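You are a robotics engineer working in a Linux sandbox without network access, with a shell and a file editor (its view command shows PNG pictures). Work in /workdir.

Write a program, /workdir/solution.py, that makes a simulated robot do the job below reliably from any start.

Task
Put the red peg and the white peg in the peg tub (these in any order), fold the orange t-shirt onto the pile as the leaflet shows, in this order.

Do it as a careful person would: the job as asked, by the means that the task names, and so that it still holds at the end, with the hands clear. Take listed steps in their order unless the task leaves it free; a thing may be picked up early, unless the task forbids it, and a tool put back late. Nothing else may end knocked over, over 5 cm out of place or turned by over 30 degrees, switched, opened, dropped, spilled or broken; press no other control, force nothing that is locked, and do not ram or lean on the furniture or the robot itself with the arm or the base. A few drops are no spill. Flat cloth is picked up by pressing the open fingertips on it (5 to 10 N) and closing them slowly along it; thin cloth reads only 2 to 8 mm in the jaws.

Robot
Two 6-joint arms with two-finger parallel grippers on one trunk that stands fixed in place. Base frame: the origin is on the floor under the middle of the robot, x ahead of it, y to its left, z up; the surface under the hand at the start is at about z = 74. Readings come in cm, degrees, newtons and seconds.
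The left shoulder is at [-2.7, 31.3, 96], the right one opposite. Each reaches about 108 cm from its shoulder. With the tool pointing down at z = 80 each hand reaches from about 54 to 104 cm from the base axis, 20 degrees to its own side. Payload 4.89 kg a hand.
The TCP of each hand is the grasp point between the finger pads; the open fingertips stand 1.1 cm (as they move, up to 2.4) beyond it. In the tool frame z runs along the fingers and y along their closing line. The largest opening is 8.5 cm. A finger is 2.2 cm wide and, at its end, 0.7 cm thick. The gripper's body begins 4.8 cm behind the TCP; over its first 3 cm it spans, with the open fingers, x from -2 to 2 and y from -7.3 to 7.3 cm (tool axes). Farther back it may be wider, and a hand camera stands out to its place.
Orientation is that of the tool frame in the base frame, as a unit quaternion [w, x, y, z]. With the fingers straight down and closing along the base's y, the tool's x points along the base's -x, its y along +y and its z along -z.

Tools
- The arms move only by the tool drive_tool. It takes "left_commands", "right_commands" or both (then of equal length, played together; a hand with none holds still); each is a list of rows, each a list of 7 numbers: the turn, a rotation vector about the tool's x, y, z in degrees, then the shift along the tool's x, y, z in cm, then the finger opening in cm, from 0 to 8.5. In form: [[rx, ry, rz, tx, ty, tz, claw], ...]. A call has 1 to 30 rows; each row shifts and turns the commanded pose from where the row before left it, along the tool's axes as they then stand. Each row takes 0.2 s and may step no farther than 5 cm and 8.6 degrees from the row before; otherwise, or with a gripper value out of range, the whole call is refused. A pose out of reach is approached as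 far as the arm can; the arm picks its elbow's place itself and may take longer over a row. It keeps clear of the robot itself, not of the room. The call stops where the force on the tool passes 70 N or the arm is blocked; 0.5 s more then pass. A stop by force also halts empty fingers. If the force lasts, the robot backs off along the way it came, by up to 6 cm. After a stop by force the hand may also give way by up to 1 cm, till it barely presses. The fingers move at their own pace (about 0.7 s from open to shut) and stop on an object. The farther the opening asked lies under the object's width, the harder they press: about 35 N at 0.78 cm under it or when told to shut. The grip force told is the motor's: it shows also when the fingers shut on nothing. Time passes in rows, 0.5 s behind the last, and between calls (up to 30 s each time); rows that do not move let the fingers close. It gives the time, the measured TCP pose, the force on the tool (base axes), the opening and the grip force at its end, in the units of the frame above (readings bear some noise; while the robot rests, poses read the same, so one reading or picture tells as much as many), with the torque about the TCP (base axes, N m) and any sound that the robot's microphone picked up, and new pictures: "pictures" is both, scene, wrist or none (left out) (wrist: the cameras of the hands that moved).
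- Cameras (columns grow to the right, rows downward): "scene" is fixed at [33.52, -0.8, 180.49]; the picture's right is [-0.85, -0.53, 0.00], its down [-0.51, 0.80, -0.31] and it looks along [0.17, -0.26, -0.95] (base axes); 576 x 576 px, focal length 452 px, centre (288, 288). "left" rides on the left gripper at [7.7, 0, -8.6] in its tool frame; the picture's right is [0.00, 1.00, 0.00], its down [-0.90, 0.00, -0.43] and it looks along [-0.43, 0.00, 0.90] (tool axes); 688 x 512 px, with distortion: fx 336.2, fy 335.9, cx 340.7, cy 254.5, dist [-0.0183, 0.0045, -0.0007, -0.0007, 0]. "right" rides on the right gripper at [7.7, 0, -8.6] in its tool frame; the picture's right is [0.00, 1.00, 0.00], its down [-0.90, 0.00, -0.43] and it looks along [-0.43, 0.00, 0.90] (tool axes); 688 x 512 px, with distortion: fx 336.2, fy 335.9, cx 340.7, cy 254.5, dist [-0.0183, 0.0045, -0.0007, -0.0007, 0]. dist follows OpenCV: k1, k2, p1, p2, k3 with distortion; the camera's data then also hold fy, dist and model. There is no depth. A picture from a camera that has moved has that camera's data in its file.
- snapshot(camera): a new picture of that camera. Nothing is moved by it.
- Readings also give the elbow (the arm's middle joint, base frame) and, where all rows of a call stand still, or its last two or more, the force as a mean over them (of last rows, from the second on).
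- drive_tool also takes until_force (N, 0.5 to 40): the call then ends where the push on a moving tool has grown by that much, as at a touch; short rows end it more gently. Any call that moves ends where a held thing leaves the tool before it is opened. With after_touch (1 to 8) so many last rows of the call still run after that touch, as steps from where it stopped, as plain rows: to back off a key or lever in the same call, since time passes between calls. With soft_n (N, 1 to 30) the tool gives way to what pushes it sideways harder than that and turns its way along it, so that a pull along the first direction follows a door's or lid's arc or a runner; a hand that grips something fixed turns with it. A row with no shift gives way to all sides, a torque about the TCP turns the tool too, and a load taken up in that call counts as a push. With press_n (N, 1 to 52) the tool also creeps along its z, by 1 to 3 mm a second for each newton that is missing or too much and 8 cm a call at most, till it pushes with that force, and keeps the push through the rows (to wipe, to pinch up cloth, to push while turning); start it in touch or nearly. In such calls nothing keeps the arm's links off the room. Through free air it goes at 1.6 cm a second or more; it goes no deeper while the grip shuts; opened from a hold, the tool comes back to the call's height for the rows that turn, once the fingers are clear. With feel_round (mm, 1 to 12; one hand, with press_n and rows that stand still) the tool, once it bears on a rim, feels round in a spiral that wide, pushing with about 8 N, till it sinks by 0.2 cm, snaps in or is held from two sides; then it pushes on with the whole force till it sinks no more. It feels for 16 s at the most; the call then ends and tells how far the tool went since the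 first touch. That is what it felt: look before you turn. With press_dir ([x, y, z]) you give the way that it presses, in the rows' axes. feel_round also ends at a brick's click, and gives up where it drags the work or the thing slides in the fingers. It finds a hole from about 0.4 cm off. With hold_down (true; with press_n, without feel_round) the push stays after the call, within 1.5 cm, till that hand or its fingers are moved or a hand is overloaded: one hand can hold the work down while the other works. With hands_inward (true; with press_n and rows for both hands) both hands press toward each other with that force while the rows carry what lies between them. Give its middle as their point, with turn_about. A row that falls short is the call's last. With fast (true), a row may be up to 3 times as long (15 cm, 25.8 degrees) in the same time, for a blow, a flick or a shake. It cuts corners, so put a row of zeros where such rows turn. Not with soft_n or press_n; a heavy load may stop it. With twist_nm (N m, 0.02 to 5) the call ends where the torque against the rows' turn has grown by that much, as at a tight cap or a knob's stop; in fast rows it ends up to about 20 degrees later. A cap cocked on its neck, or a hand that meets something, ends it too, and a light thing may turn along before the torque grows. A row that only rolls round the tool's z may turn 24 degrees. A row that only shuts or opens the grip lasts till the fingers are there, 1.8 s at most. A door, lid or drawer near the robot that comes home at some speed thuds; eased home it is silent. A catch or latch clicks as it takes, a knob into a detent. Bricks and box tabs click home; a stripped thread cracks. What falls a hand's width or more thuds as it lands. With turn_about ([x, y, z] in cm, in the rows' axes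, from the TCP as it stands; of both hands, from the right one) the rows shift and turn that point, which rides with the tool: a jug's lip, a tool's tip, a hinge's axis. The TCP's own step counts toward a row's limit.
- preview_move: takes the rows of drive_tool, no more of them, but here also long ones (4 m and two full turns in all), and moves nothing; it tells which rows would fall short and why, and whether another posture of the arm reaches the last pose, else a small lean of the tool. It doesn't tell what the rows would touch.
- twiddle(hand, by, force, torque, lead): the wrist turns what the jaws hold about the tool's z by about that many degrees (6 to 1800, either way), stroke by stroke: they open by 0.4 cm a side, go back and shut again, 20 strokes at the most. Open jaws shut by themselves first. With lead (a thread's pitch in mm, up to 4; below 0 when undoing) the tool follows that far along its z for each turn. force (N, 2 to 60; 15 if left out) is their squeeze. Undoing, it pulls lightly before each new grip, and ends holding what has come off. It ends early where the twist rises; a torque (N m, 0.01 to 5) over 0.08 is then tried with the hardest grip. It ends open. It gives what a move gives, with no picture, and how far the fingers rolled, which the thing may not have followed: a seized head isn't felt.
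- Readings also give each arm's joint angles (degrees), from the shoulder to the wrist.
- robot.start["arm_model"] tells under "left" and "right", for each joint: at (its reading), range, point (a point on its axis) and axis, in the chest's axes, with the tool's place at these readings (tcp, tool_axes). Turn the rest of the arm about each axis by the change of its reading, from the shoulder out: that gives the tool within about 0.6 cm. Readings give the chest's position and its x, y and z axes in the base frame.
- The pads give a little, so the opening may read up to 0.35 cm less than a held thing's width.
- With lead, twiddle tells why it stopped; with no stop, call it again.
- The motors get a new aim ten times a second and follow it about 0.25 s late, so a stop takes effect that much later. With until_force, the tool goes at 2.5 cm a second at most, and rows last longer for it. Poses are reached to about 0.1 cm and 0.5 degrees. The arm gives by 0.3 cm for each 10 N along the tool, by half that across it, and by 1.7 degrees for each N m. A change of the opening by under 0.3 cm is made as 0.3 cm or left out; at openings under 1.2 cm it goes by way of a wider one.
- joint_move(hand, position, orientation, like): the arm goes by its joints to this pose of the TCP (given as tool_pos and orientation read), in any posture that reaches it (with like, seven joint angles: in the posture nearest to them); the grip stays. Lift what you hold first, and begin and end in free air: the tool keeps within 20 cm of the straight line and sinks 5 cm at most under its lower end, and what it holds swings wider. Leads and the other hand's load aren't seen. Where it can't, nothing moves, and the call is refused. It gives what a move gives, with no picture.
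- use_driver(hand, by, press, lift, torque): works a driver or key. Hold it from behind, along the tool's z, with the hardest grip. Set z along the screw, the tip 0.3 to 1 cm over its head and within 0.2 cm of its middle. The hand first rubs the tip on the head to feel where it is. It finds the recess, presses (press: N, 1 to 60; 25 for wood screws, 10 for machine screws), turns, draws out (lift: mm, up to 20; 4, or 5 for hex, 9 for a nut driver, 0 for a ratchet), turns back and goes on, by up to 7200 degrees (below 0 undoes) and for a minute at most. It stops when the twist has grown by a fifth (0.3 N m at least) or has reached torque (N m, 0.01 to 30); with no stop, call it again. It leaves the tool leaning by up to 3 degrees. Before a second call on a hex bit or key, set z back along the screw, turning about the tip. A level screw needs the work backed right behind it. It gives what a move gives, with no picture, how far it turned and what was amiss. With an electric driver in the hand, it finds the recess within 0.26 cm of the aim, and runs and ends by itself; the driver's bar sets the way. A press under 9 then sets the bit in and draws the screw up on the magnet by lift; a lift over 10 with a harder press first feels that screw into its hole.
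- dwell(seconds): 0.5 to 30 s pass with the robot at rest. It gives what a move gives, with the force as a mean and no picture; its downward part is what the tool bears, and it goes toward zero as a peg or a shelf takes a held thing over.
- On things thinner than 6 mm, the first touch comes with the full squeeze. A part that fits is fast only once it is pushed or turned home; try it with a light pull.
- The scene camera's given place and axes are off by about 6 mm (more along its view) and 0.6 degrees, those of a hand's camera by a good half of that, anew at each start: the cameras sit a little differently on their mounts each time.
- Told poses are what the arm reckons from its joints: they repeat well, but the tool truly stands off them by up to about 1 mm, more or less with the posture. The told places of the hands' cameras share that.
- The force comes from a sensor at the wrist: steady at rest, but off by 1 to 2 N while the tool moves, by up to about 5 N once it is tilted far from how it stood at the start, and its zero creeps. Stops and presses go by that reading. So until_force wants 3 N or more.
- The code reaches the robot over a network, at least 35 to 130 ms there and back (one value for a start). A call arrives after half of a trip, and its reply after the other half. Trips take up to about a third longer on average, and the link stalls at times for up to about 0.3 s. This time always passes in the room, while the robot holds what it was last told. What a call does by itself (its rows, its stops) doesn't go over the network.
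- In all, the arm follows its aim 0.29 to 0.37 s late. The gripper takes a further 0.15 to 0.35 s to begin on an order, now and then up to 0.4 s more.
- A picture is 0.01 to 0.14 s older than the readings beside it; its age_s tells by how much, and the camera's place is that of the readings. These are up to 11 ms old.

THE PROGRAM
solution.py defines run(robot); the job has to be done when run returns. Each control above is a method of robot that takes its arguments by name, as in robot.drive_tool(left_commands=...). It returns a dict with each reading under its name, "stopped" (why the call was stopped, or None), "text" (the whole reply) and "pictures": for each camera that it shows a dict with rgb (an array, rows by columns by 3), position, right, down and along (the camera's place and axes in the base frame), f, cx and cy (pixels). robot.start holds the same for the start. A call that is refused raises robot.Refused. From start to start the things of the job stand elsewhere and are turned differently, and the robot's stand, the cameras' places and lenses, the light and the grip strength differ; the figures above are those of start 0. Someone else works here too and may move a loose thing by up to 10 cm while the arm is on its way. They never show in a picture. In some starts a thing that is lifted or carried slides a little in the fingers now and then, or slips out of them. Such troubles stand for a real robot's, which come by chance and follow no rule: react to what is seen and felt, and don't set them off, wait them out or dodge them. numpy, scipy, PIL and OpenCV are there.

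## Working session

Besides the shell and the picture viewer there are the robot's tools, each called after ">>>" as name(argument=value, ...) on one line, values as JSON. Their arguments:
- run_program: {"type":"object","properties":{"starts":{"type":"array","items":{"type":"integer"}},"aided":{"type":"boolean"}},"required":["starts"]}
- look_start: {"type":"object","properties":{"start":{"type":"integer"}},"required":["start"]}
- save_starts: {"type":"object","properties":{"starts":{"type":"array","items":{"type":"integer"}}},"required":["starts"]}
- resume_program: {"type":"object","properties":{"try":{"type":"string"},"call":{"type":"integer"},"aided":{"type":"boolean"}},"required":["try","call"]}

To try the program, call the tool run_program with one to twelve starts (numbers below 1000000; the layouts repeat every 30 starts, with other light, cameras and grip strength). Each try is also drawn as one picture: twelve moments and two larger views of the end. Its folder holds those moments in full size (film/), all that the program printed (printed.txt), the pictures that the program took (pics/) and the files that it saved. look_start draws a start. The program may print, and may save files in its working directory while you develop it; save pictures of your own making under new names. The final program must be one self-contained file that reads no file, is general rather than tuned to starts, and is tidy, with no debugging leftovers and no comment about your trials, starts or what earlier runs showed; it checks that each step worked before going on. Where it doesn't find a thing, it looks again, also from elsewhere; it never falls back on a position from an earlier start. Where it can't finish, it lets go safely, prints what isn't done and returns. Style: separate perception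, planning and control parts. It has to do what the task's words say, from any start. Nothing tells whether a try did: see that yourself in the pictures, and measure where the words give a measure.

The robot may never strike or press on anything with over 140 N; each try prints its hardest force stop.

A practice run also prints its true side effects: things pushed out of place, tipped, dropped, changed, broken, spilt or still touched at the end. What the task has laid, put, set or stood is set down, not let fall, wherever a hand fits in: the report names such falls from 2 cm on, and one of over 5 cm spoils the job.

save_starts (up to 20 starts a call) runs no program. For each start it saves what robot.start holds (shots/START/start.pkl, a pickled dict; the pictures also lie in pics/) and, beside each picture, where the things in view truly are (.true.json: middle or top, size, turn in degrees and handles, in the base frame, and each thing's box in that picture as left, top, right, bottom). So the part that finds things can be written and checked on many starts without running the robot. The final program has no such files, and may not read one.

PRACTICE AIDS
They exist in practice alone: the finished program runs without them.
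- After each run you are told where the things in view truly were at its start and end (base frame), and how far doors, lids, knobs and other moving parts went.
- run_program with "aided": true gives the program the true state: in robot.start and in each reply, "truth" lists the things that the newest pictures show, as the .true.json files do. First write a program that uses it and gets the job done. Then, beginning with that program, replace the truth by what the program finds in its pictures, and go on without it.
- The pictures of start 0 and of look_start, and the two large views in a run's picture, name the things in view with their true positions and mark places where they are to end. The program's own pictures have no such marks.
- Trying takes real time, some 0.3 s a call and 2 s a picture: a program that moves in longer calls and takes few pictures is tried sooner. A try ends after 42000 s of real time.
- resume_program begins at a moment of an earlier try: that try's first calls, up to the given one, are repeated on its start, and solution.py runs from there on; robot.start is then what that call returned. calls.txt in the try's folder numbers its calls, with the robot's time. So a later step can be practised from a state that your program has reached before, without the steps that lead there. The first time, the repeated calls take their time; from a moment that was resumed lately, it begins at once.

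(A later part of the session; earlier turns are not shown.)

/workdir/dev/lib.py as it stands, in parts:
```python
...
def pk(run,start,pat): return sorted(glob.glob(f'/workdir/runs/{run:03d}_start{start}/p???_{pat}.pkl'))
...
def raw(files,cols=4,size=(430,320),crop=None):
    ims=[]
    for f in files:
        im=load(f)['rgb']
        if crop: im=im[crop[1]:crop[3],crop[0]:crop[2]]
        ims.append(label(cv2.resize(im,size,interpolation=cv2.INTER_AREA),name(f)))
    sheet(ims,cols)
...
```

View /tmp/a.png

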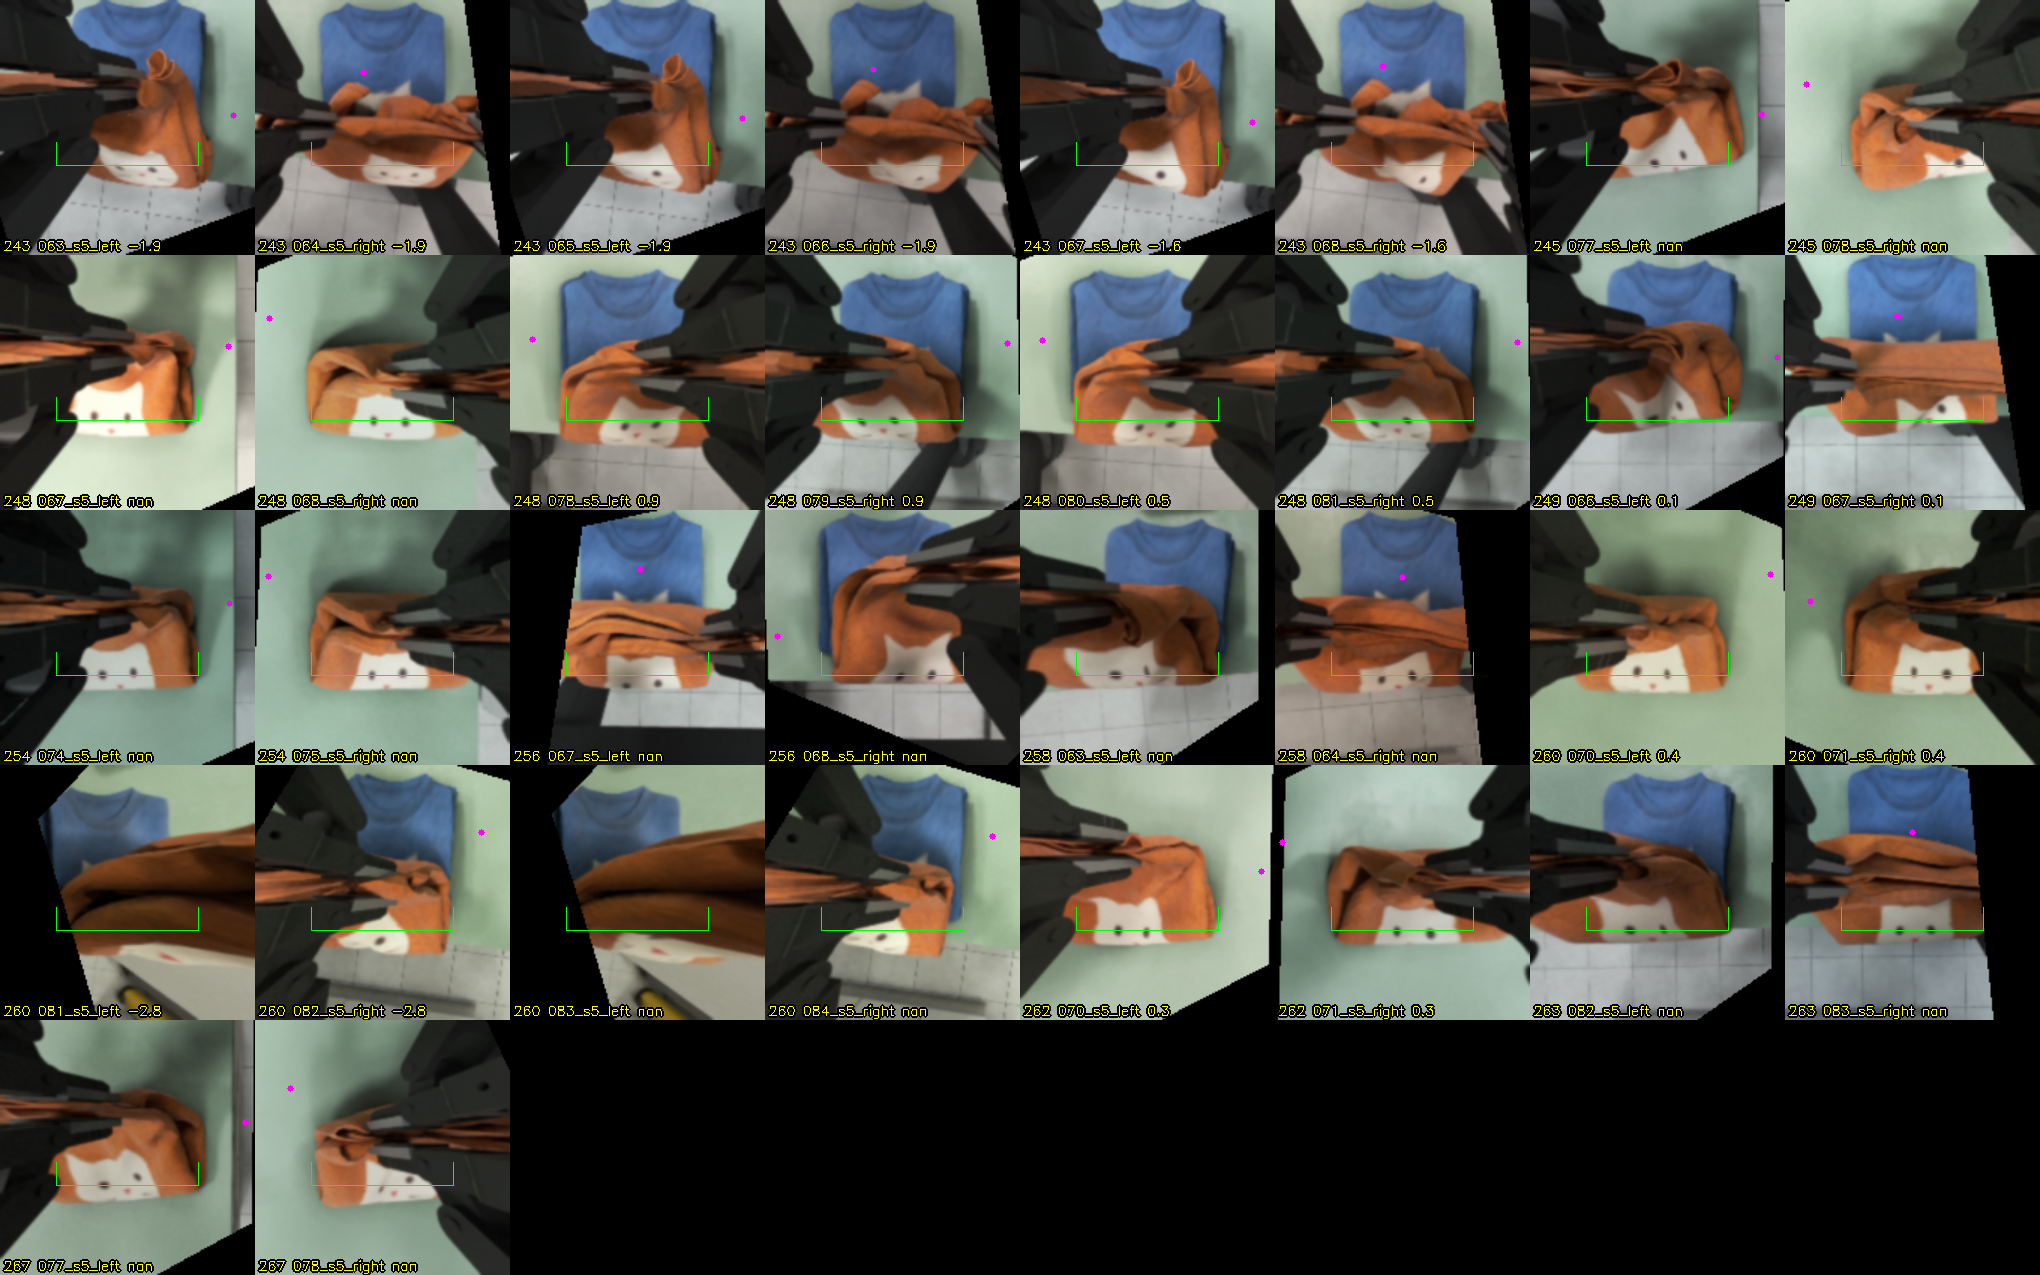

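View /tmp/b.png

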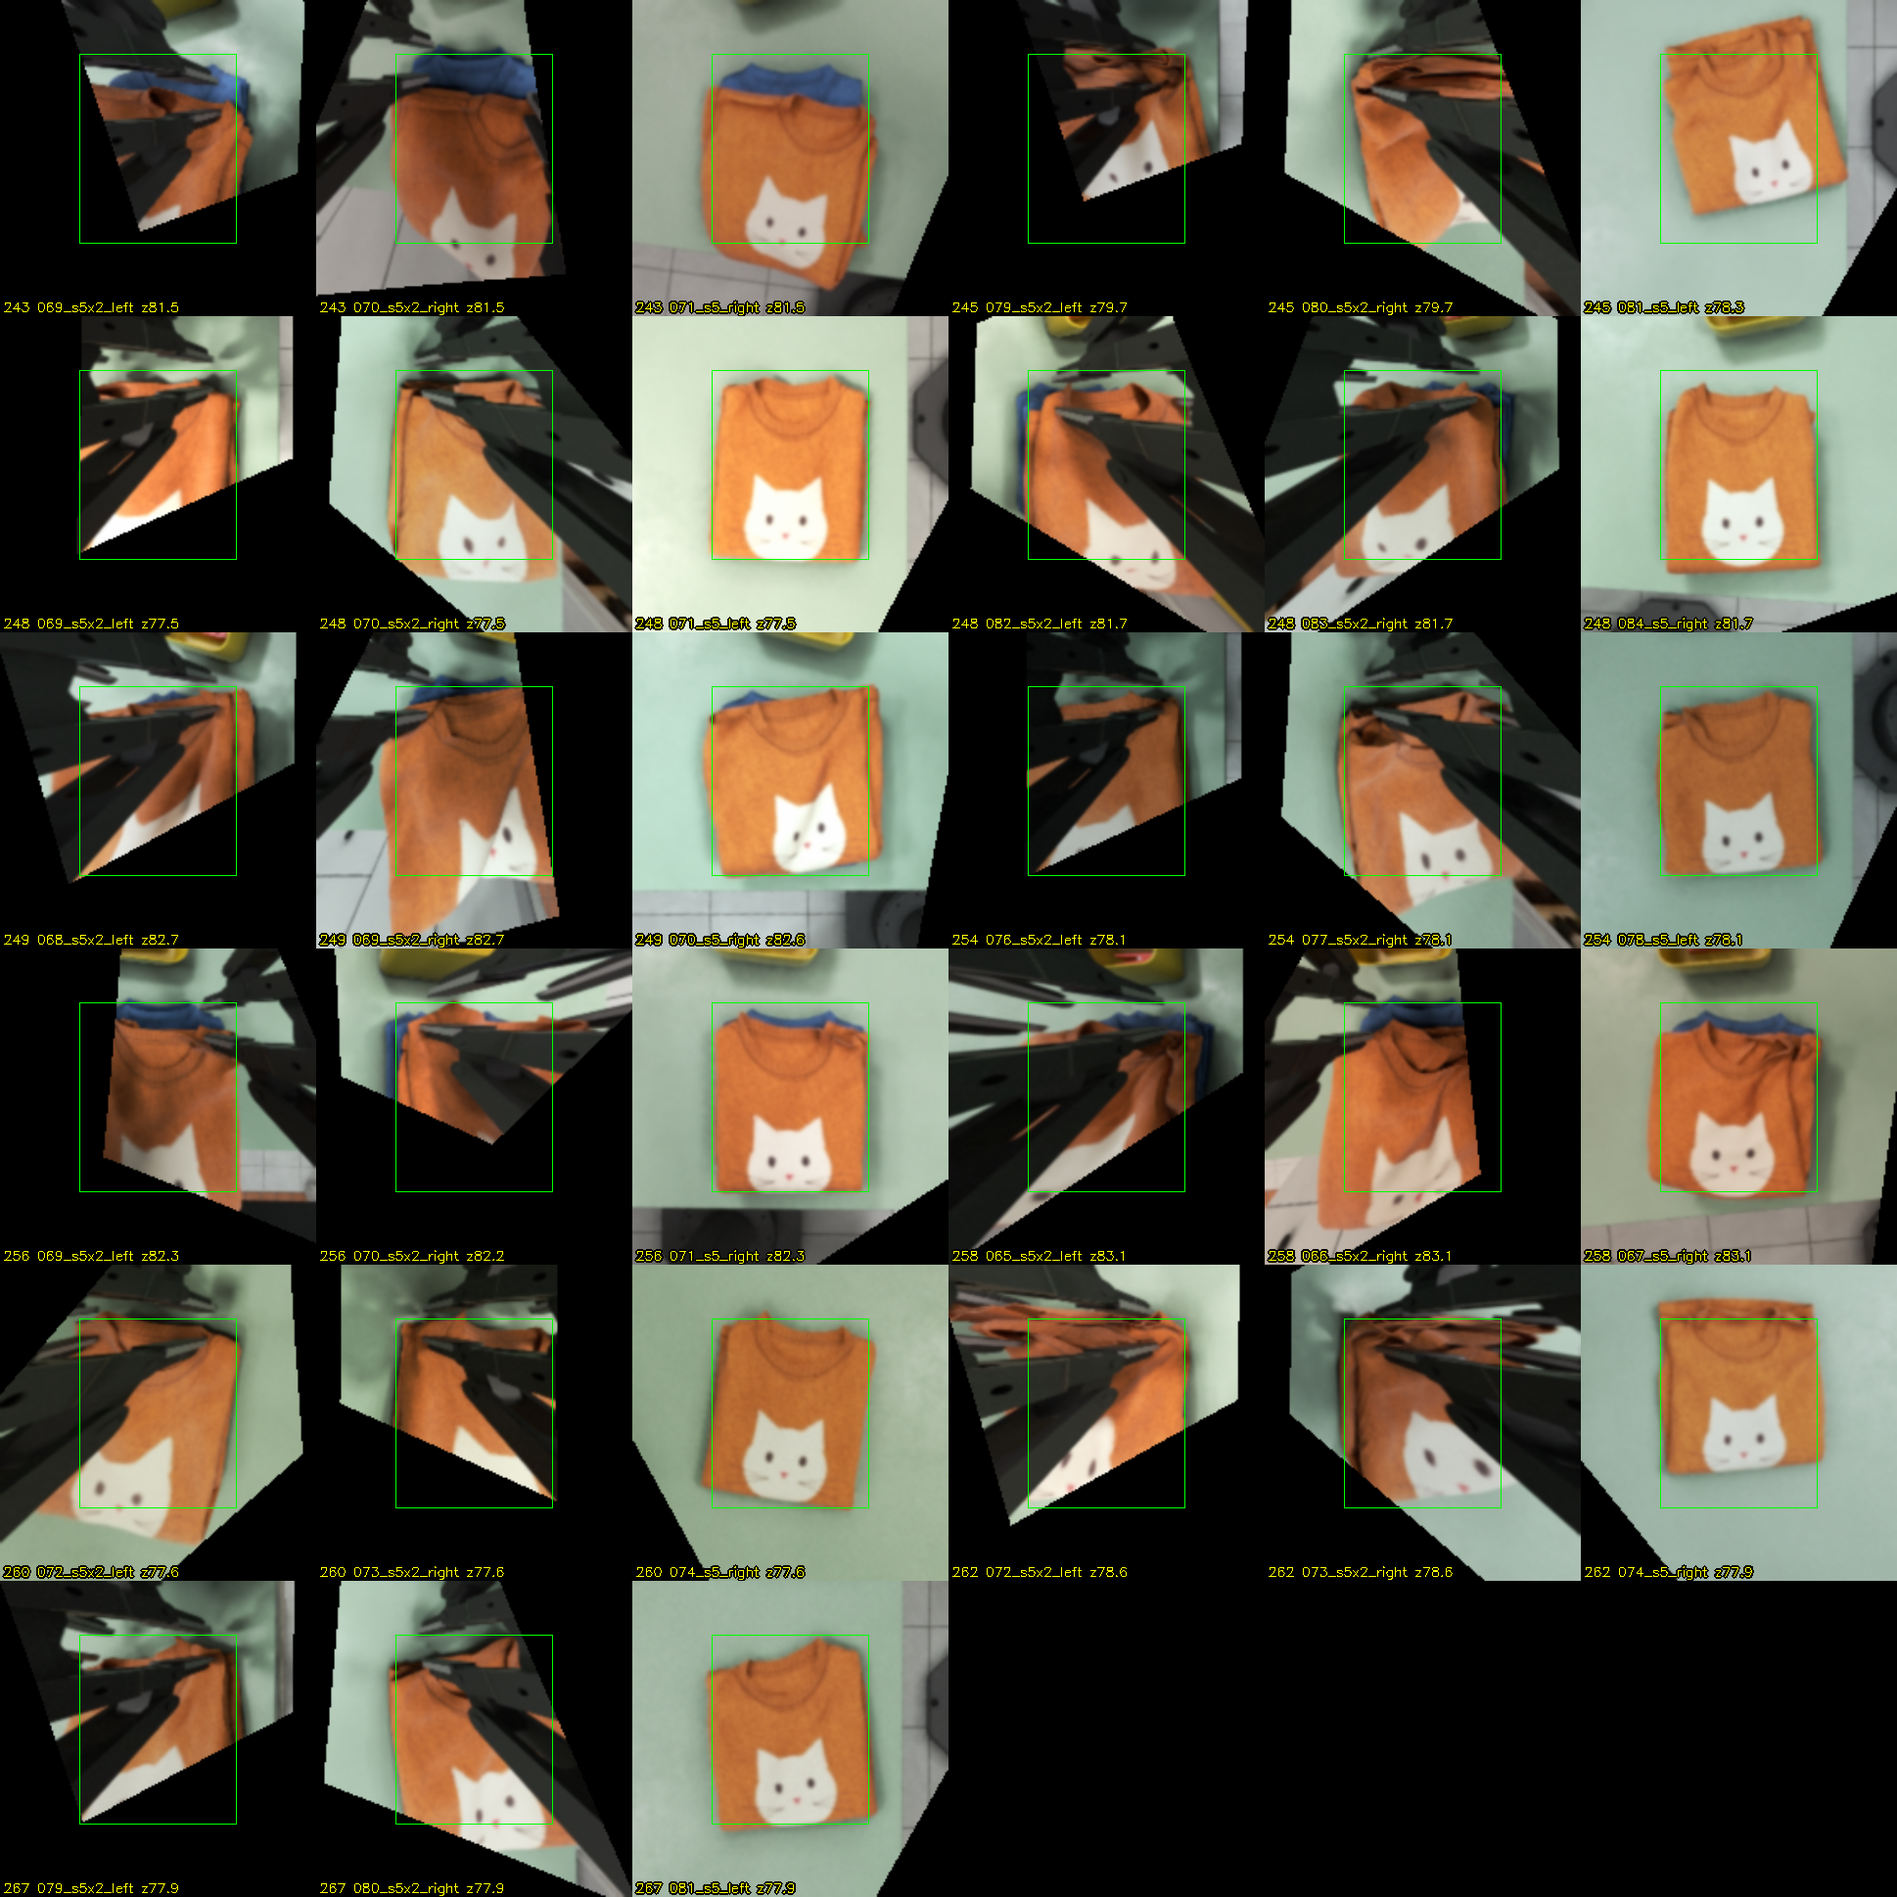

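```bash
cd /workdir; cat > /tmp/t4.py <<'E'
from lib import *
fs=[]
for s in (245,262,248,260):
    a=pk(16,s,'s5x0_*')[:2]; b=pk(16,s,'s5x1_*')[:2]; c=pk(16,s,'s5x2_*')[:2]
    fs+=[a[0],b[0],c[0],c[1]]
raw(fs,4,size=(480,357))
E
dev/py /tmp/t4.py; for s in 245 262 248 260; do echo == $s; grep -A22 'plan s5' runs/016_start$s/log.txt | grep -v 'plan s5' | grep -E 'press_n|step|LEFT|t=' | head -14 | cut -c1-230; done
```

```text
== 245
  t=321.6 real=6160 n=24   l:[21.8, 32.2, 7.6, -88.7, -15.7, -4.6] w=7.33 F=[-0.3, -0.4, 0.4] r:[21.7, 20.3, 7.6, 91.3, -16.1, 3.6] w=6.72 F=[0.7, 0.2, 0.0]
  t=322.8 real=6171 n=2   l:[21.7, 32.3, 1.5, -88.6, -15.8, -4.7] w=7.33 F=[-1.5, -0.3, 0.8] r:[21.7, 20.1, 1.3, 91.3, -16.1, 3.6] w=6.72 F=[-1.2, 0.5, -0.1]
  t=327.8 real=6403 n=20 {'press_n': 12}  l:[18.0, 32.2, 0.6, -88.4, -16.0, -4.4] w=0.91 F=[-3.3, -0.7, 15.0] r:[18.4, 20.1, 0.6, 91.3, -16.0, 3.7] w=0.48 F=[2.0, 0.9, 10.0]
   LEFT BEHIND 0.0
   LEFT BEHIND 1.9
  t=330.8 real=6621 n=2   r:[18.3, 20.1, 0.8, 91.3, -16.0, 3.7] w=2.43 F=[-0.6, 0.5, 0.5]
  t=331.8 real=6703 n=1   r:[18.2, 20.0, 2.9, 91.3, -15.9, 3.8] w=2.48 F=[-0.4, -0.1, -0.3]
  t=333.6 real=6790 n=2   r:[21.8, 20.2, 7.4, 91.4, -16.1, 3.5] w=6.69 F=[-0.4, -0.4, -0.6]
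  t=376.3 real=9055 n=25   l:[20.1, 11.3, 7.4, -167.0, -11.3, 14.0] w=6.72 F=[0.8, 0.9, -0.4] r:[8.5, 8.5, 7.4, 12.9, 4.3, 17.3] w=6.75 F=[1.8, 0.2, -1.2]
  t=377.5 real=9097 n=2   l:[20.1, 11.3, 1.4, -167.0, -11.8, 13.7] w=6.72 F=[0.5, 0.3, -1.1] r:[8.2, 8.6, 1.4, 12.9, 4.3, 17.3] w=6.75 F=[1.1, -0.1, -0.7]
  t=382.2 real=9592 n=19 {'press_n': 12}  l:[19.4, 14.5, 0.3, -166.9, -11.4, 13.6] w=0.77 F=[0.0, -2.8, 12.2] r:[7.5, 11.9, 0.6, 13.0, 4.5, 17.8] w=0.77 F=[2.8, -1.6, 10.6]
  t=385.7 real=9907 n=2   l:[19.4, 14.4, 0.6, -166.9, -11.4, 13.6] w=3.6 F=[0.6, 0.7, 0.4] r:[7.5, 11.9, 1.0, 13.1, 4.4, 17.9] w=3.65 F=[1.0, 0.7, -1.9]
== 262
  t=293.2 real=6257 n=21   l:[25.1, 31.4, 7.0, -88.6, -15.9, -4.3] w=6.92 F=[0.9, -2.1, -0.3] r:[25.1, 19.0, 7.4, 91.2, -16.2, 3.8] w=6.73 F=[0.6, 0.7, 0.0]
  t=294.2 real=6275 n=2   l:[25.0, 31.1, 1.5, -88.6, -16.0, -4.2] w=6.92 F=[1.0, -2.2, 0.1] r:[25.1, 19.0, 1.4, 91.2, -15.9, 3.5] w=6.73 F=[-0.1, 0.4, -0.3]
  t=299.7 real=6552 n=20 {'press_n': 12}  l:[21.6, 31.0, 0.5, -88.9, -15.9, -4.2] w=0.8 F=[2.4, -3.3, 11.0] r:[22.0, 18.9, 0.6, 91.0, -15.6, 3.7] w=0.8 F=[2.2, 0.3, 11.9]
   LEFT BEHIND 0.0
   LEFT BEHIND 0.0
  t=305.6 real=6910 n=25   l:[31.9, 18.0, 19.9, -179.7, -8.2, 7.7] w=0.72 F=[-0.3, -1.5, -0.2] r:[19.9, 18.0, 20.0, 0.6, 10.3, -15.8] w=0.68 F=[-0.3, -0.4, -1.1]
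  t=308.1 real=7053 n=8   l:[32.0, 27.2, 10.2, -180.3, -8.5, 7.1] w=0.72 F=[-0.2, -1.8, 0.0] r:[19.7, 27.0, 10.1, -0.1, 12.0, -14.8] w=0.68 F=[0.6, 0.0, -0.5]
  t=333.5 real=7485 n=27   l:[18.8, 41.3, 7.2, 3.2, 8.8, -15.2] w=7.32 F=[0.5, 0.0, 0.4] r:[30.8, 41.4, 7.5, 183.3, -11.5, -16.8] w=6.73 F=[0.0, 1.4, -0.6]
  t=334.6 real=7489 n=2   l:[18.7, 41.1, 1.5, 3.2, 9.0, -15.7] w=7.32 F=[1.0, -0.4, 0.5] r:[30.9, 41.4, 1.4, 183.1, -10.8, -16.7] w=6.73 F=[-0.1, 0.9, -0.3]
  t=339.4 real=7818 n=20 {'press_n': 12}  l:[18.9, 37.5, 0.4, 3.4, 9.1, -15.7] w=0.97 F=[1.8, 2.6, 12.6] r:[31.2, 38.2, 0.6, 183.0, -10.7, -16.8] w=0.8 F=[-1.1, 3.8, 11.2]
   LEFT BEHIND 0.0
   LEFT BEHIND 0.0
  t=346.4 real=9094 n=30   l:[5.6, -3.4, 21.0, -88.0, -7.1, -8.5] w=0.84 F=[0.2, -1.9, -0.2] r:[6.4, -15.7, 20.8, 92.3, -0.1, 0.2] w=0.68 F=[0.2, 1.8, 0.1]
  t=348.3 real=9538 n=6   l:[13.9, -3.0, 13.1, -87.7, -5.9, -9.1] w=0.84 F=[0.6, -1.1, -0.5] r:[14.2, -15.2, 13.0, 92.5, -0.3, -0.0] w=0.68 F=[-0.4, 1.3, 0.2]
== 248
  t=286.1 real=5311 n=24   l:[24.0, 30.5, 7.4, -92.5, -16.2, -2.8] w=6.91 F=[0.9, -0.1, 0.6] r:[23.2, 17.8, 7.3, 87.5, -15.8, 4.7] w=6.72 F=[1.1, 0.6, -0.4]
  t=287.3 real=5331 n=2   l:[23.9, 30.2, 1.5, -92.7, -16.3, -3.3] w=6.91 F=[0.9, 0.6, 0.8] r:[23.3, 18.0, 1.4, 87.5, -15.9, 4.7] w=6.72 F=[1.0, 0.5, -0.1]
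  t=292.8 real=5563 n=20 {'press_n': 12}  l:[20.7, 30.4, 0.6, -92.6, -15.7, -3.5] w=0.84 F=[3.3, 0.6, 11.0] r:[19.9, 18.2, 0.4, 87.4, -16.0, 4.9] w=1.19 F=[-1.8, 1.1, 16.1]
   LEFT BEHIND 0.0
   LEFT BEHIND 0.0
  t=298.8 real=5986 n=25   l:[8.2, 34.6, 21.2, -0.2, -0.3, 0.0] w=0.73 F=[0.4, 0.4, 0.2] r:[20.3, 34.6, 20.6, 180.0, -6.6, 20.5] w=0.76 F=[1.3, 0.4, 1.1]
  t=301.1 real=6087 n=8   l:[8.2, 24.9, 10.9, 0.1, -0.0, 0.1] w=0.73 F=[0.3, 1.0, 0.3] r:[20.4, 24.9, 10.9, 180.1, -5.3, 21.6] w=0.76 F=[1.6, 0.7, 0.4]
  t=330.0 real=6444 n=30   l:[19.4, 14.1, 7.4, -184.0, -11.0, 16.5] w=6.72 F=[0.3, 1.2, 0.9] r:[7.3, 14.8, 7.4, -3.7, 13.3, 15.2] w=7.37 F=[0.9, 0.5, 1.0]
  t=331.9 real=6450 n=2   l:[19.6, 14.2, 1.4, -183.8, -10.8, 17.0] w=6.72 F=[0.4, 1.0, 0.2] r:[7.4, 14.7, 1.5, -4.3, 13.4, 14.9] w=7.37 F=[0.4, -0.6, 1.1]
  t=337.4 real=6730 n=20 {'press_n': 12}  l:[19.9, 17.5, 0.5, -183.8, -10.5, 17.0] w=0.92 F=[-0.5, -1.8, 13.5] r:[7.8, 18.4, 0.5, -4.3, 13.6, 15.5] w=0.81 F=[2.2, -3.2, 12.4]
   LEFT BEHIND 0.0
   LEFT BEHIND 0.0
  t=343.8 real=7126 n=27   l:[5.1, -4.2, 22.5, -86.3, -11.4, -1.8] w=0.76 F=[-0.1, 0.0, 0.6] r:[5.8, -16.3, 22.8, 93.9, -8.7, 6.9] w=0.68 F=[0.6, 0.8, -0.3]
  t=345.6 real=7250 n=6   l:[13.7, -3.7, 14.2, -86.0, -10.6, -2.4] w=0.76 F=[0.4, 0.5, 0.9] r:[14.6, -15.9, 14.0, 94.0, -8.1, 7.3] w=0.68 F=[0.4, 0.3, 0.6]
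== 260
  t=305.8 real=5345 n=24   l:[26.2, 36.2, 7.8, -92.3, -16.2, -7.6] w=7.2 F=[-0.1, 1.1, 0.2] r:[25.3, 24.3, 7.3, 87.7, -16.0, 1.1] w=6.71 F=[0.3, -0.3, 0.3]
  t=307.1 real=5364 n=3   l:[26.0, 36.4, 1.4, -92.3, -16.2, -7.6] w=7.2 F=[-0.8, 1.4, 0.7] r:[25.3, 24.2, 1.5, 87.7, -16.1, 0.6] w=6.71 F=[-0.2, 0.3, 0.5]
  t=312.4 real=5589 n=20 {'press_n': 12}  l:[22.6, 36.5, 0.4, -92.6, -16.0, -7.8] w=0.76 F=[2.1, 0.5, 12.6] r:[22.2, 24.4, 0.8, 87.5, -15.7, 0.5] w=0.95 F=[3.4, 0.2, 12.6]
   LEFT BEHIND 0.0
   LEFT BEHIND 0.0
  t=318.3 real=5989 n=25   l:[36.2, 27.4, 20.8, -179.1, -7.8, -20.2] w=0.52 F=[-1.0, 1.5, 0.3] r:[23.9, 27.2, 21.1, 0.6, -0.3, -0.0] w=0.76 F=[0.1, 0.1, 0.0]
  t=320.5 real=6083 n=8   l:[36.2, 37.0, 10.9, -179.6, -6.5, -21.3] w=0.52 F=[-1.0, 0.3, 0.3] r:[24.0, 37.0, 10.9, 0.7, 0.1, -0.1] w=0.76 F=[0.4, 0.2, -0.2]
  t=372.7 real=6602 n=28   l:[24.8, 49.4, 6.6, 2.5, 12.3, -11.1] w=7.2 F=[-1.5, 1.4, 0.0] r:[37.1, 47.5, 7.2, 172.9, -9.5, -10.8] w=6.68 F=[-0.4, 0.8, 0.6]
  t=373.8 real=6618 n=2   l:[25.1, 49.2, 1.2, 2.5, 12.7, -10.9] w=7.2 F=[-1.1, 1.2, -0.1] r:[37.0, 47.4, 1.1, 172.8, -9.4, -10.8] w=6.68 F=[0.4, 0.6, 0.1]
  t=379.6 real=6957 n=20 {'press_n': 12}  l:[25.3, 45.6, 0.5, 2.7, 12.9, -11.3] w=0.79 F=[0.1, 3.5, 12.0] r:[36.7, 44.3, 0.5, 172.6, -9.4, -10.6] w=0.95 F=[0.3, 3.3, 10.7]
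   LEFT BEHIND 0.0
   LEFT BEHIND 0.0
  t=386.7 real=7404 n=30   l:[6.3, -0.3, 22.5, -61.9, -9.7, -36.6] w=0.72 F=[-0.2, 1.0, -0.6] r:[9.8, -11.9, 22.8, 108.0, -12.0, -14.9] w=0.76 F=[-0.1, 1.7, 0.4]
  t=388.4 real=7488 n=5   l:[4.1, -6.1, 22.5, -71.2, -8.4, -47.1] w=0.68 F=[-1.0, -0.4, -1.7] r:[5.9, -18.1, 22.9, 98.5, -18.6, -22.7] w=0.76 F=[-0.1, 3.1, 1.1]
```

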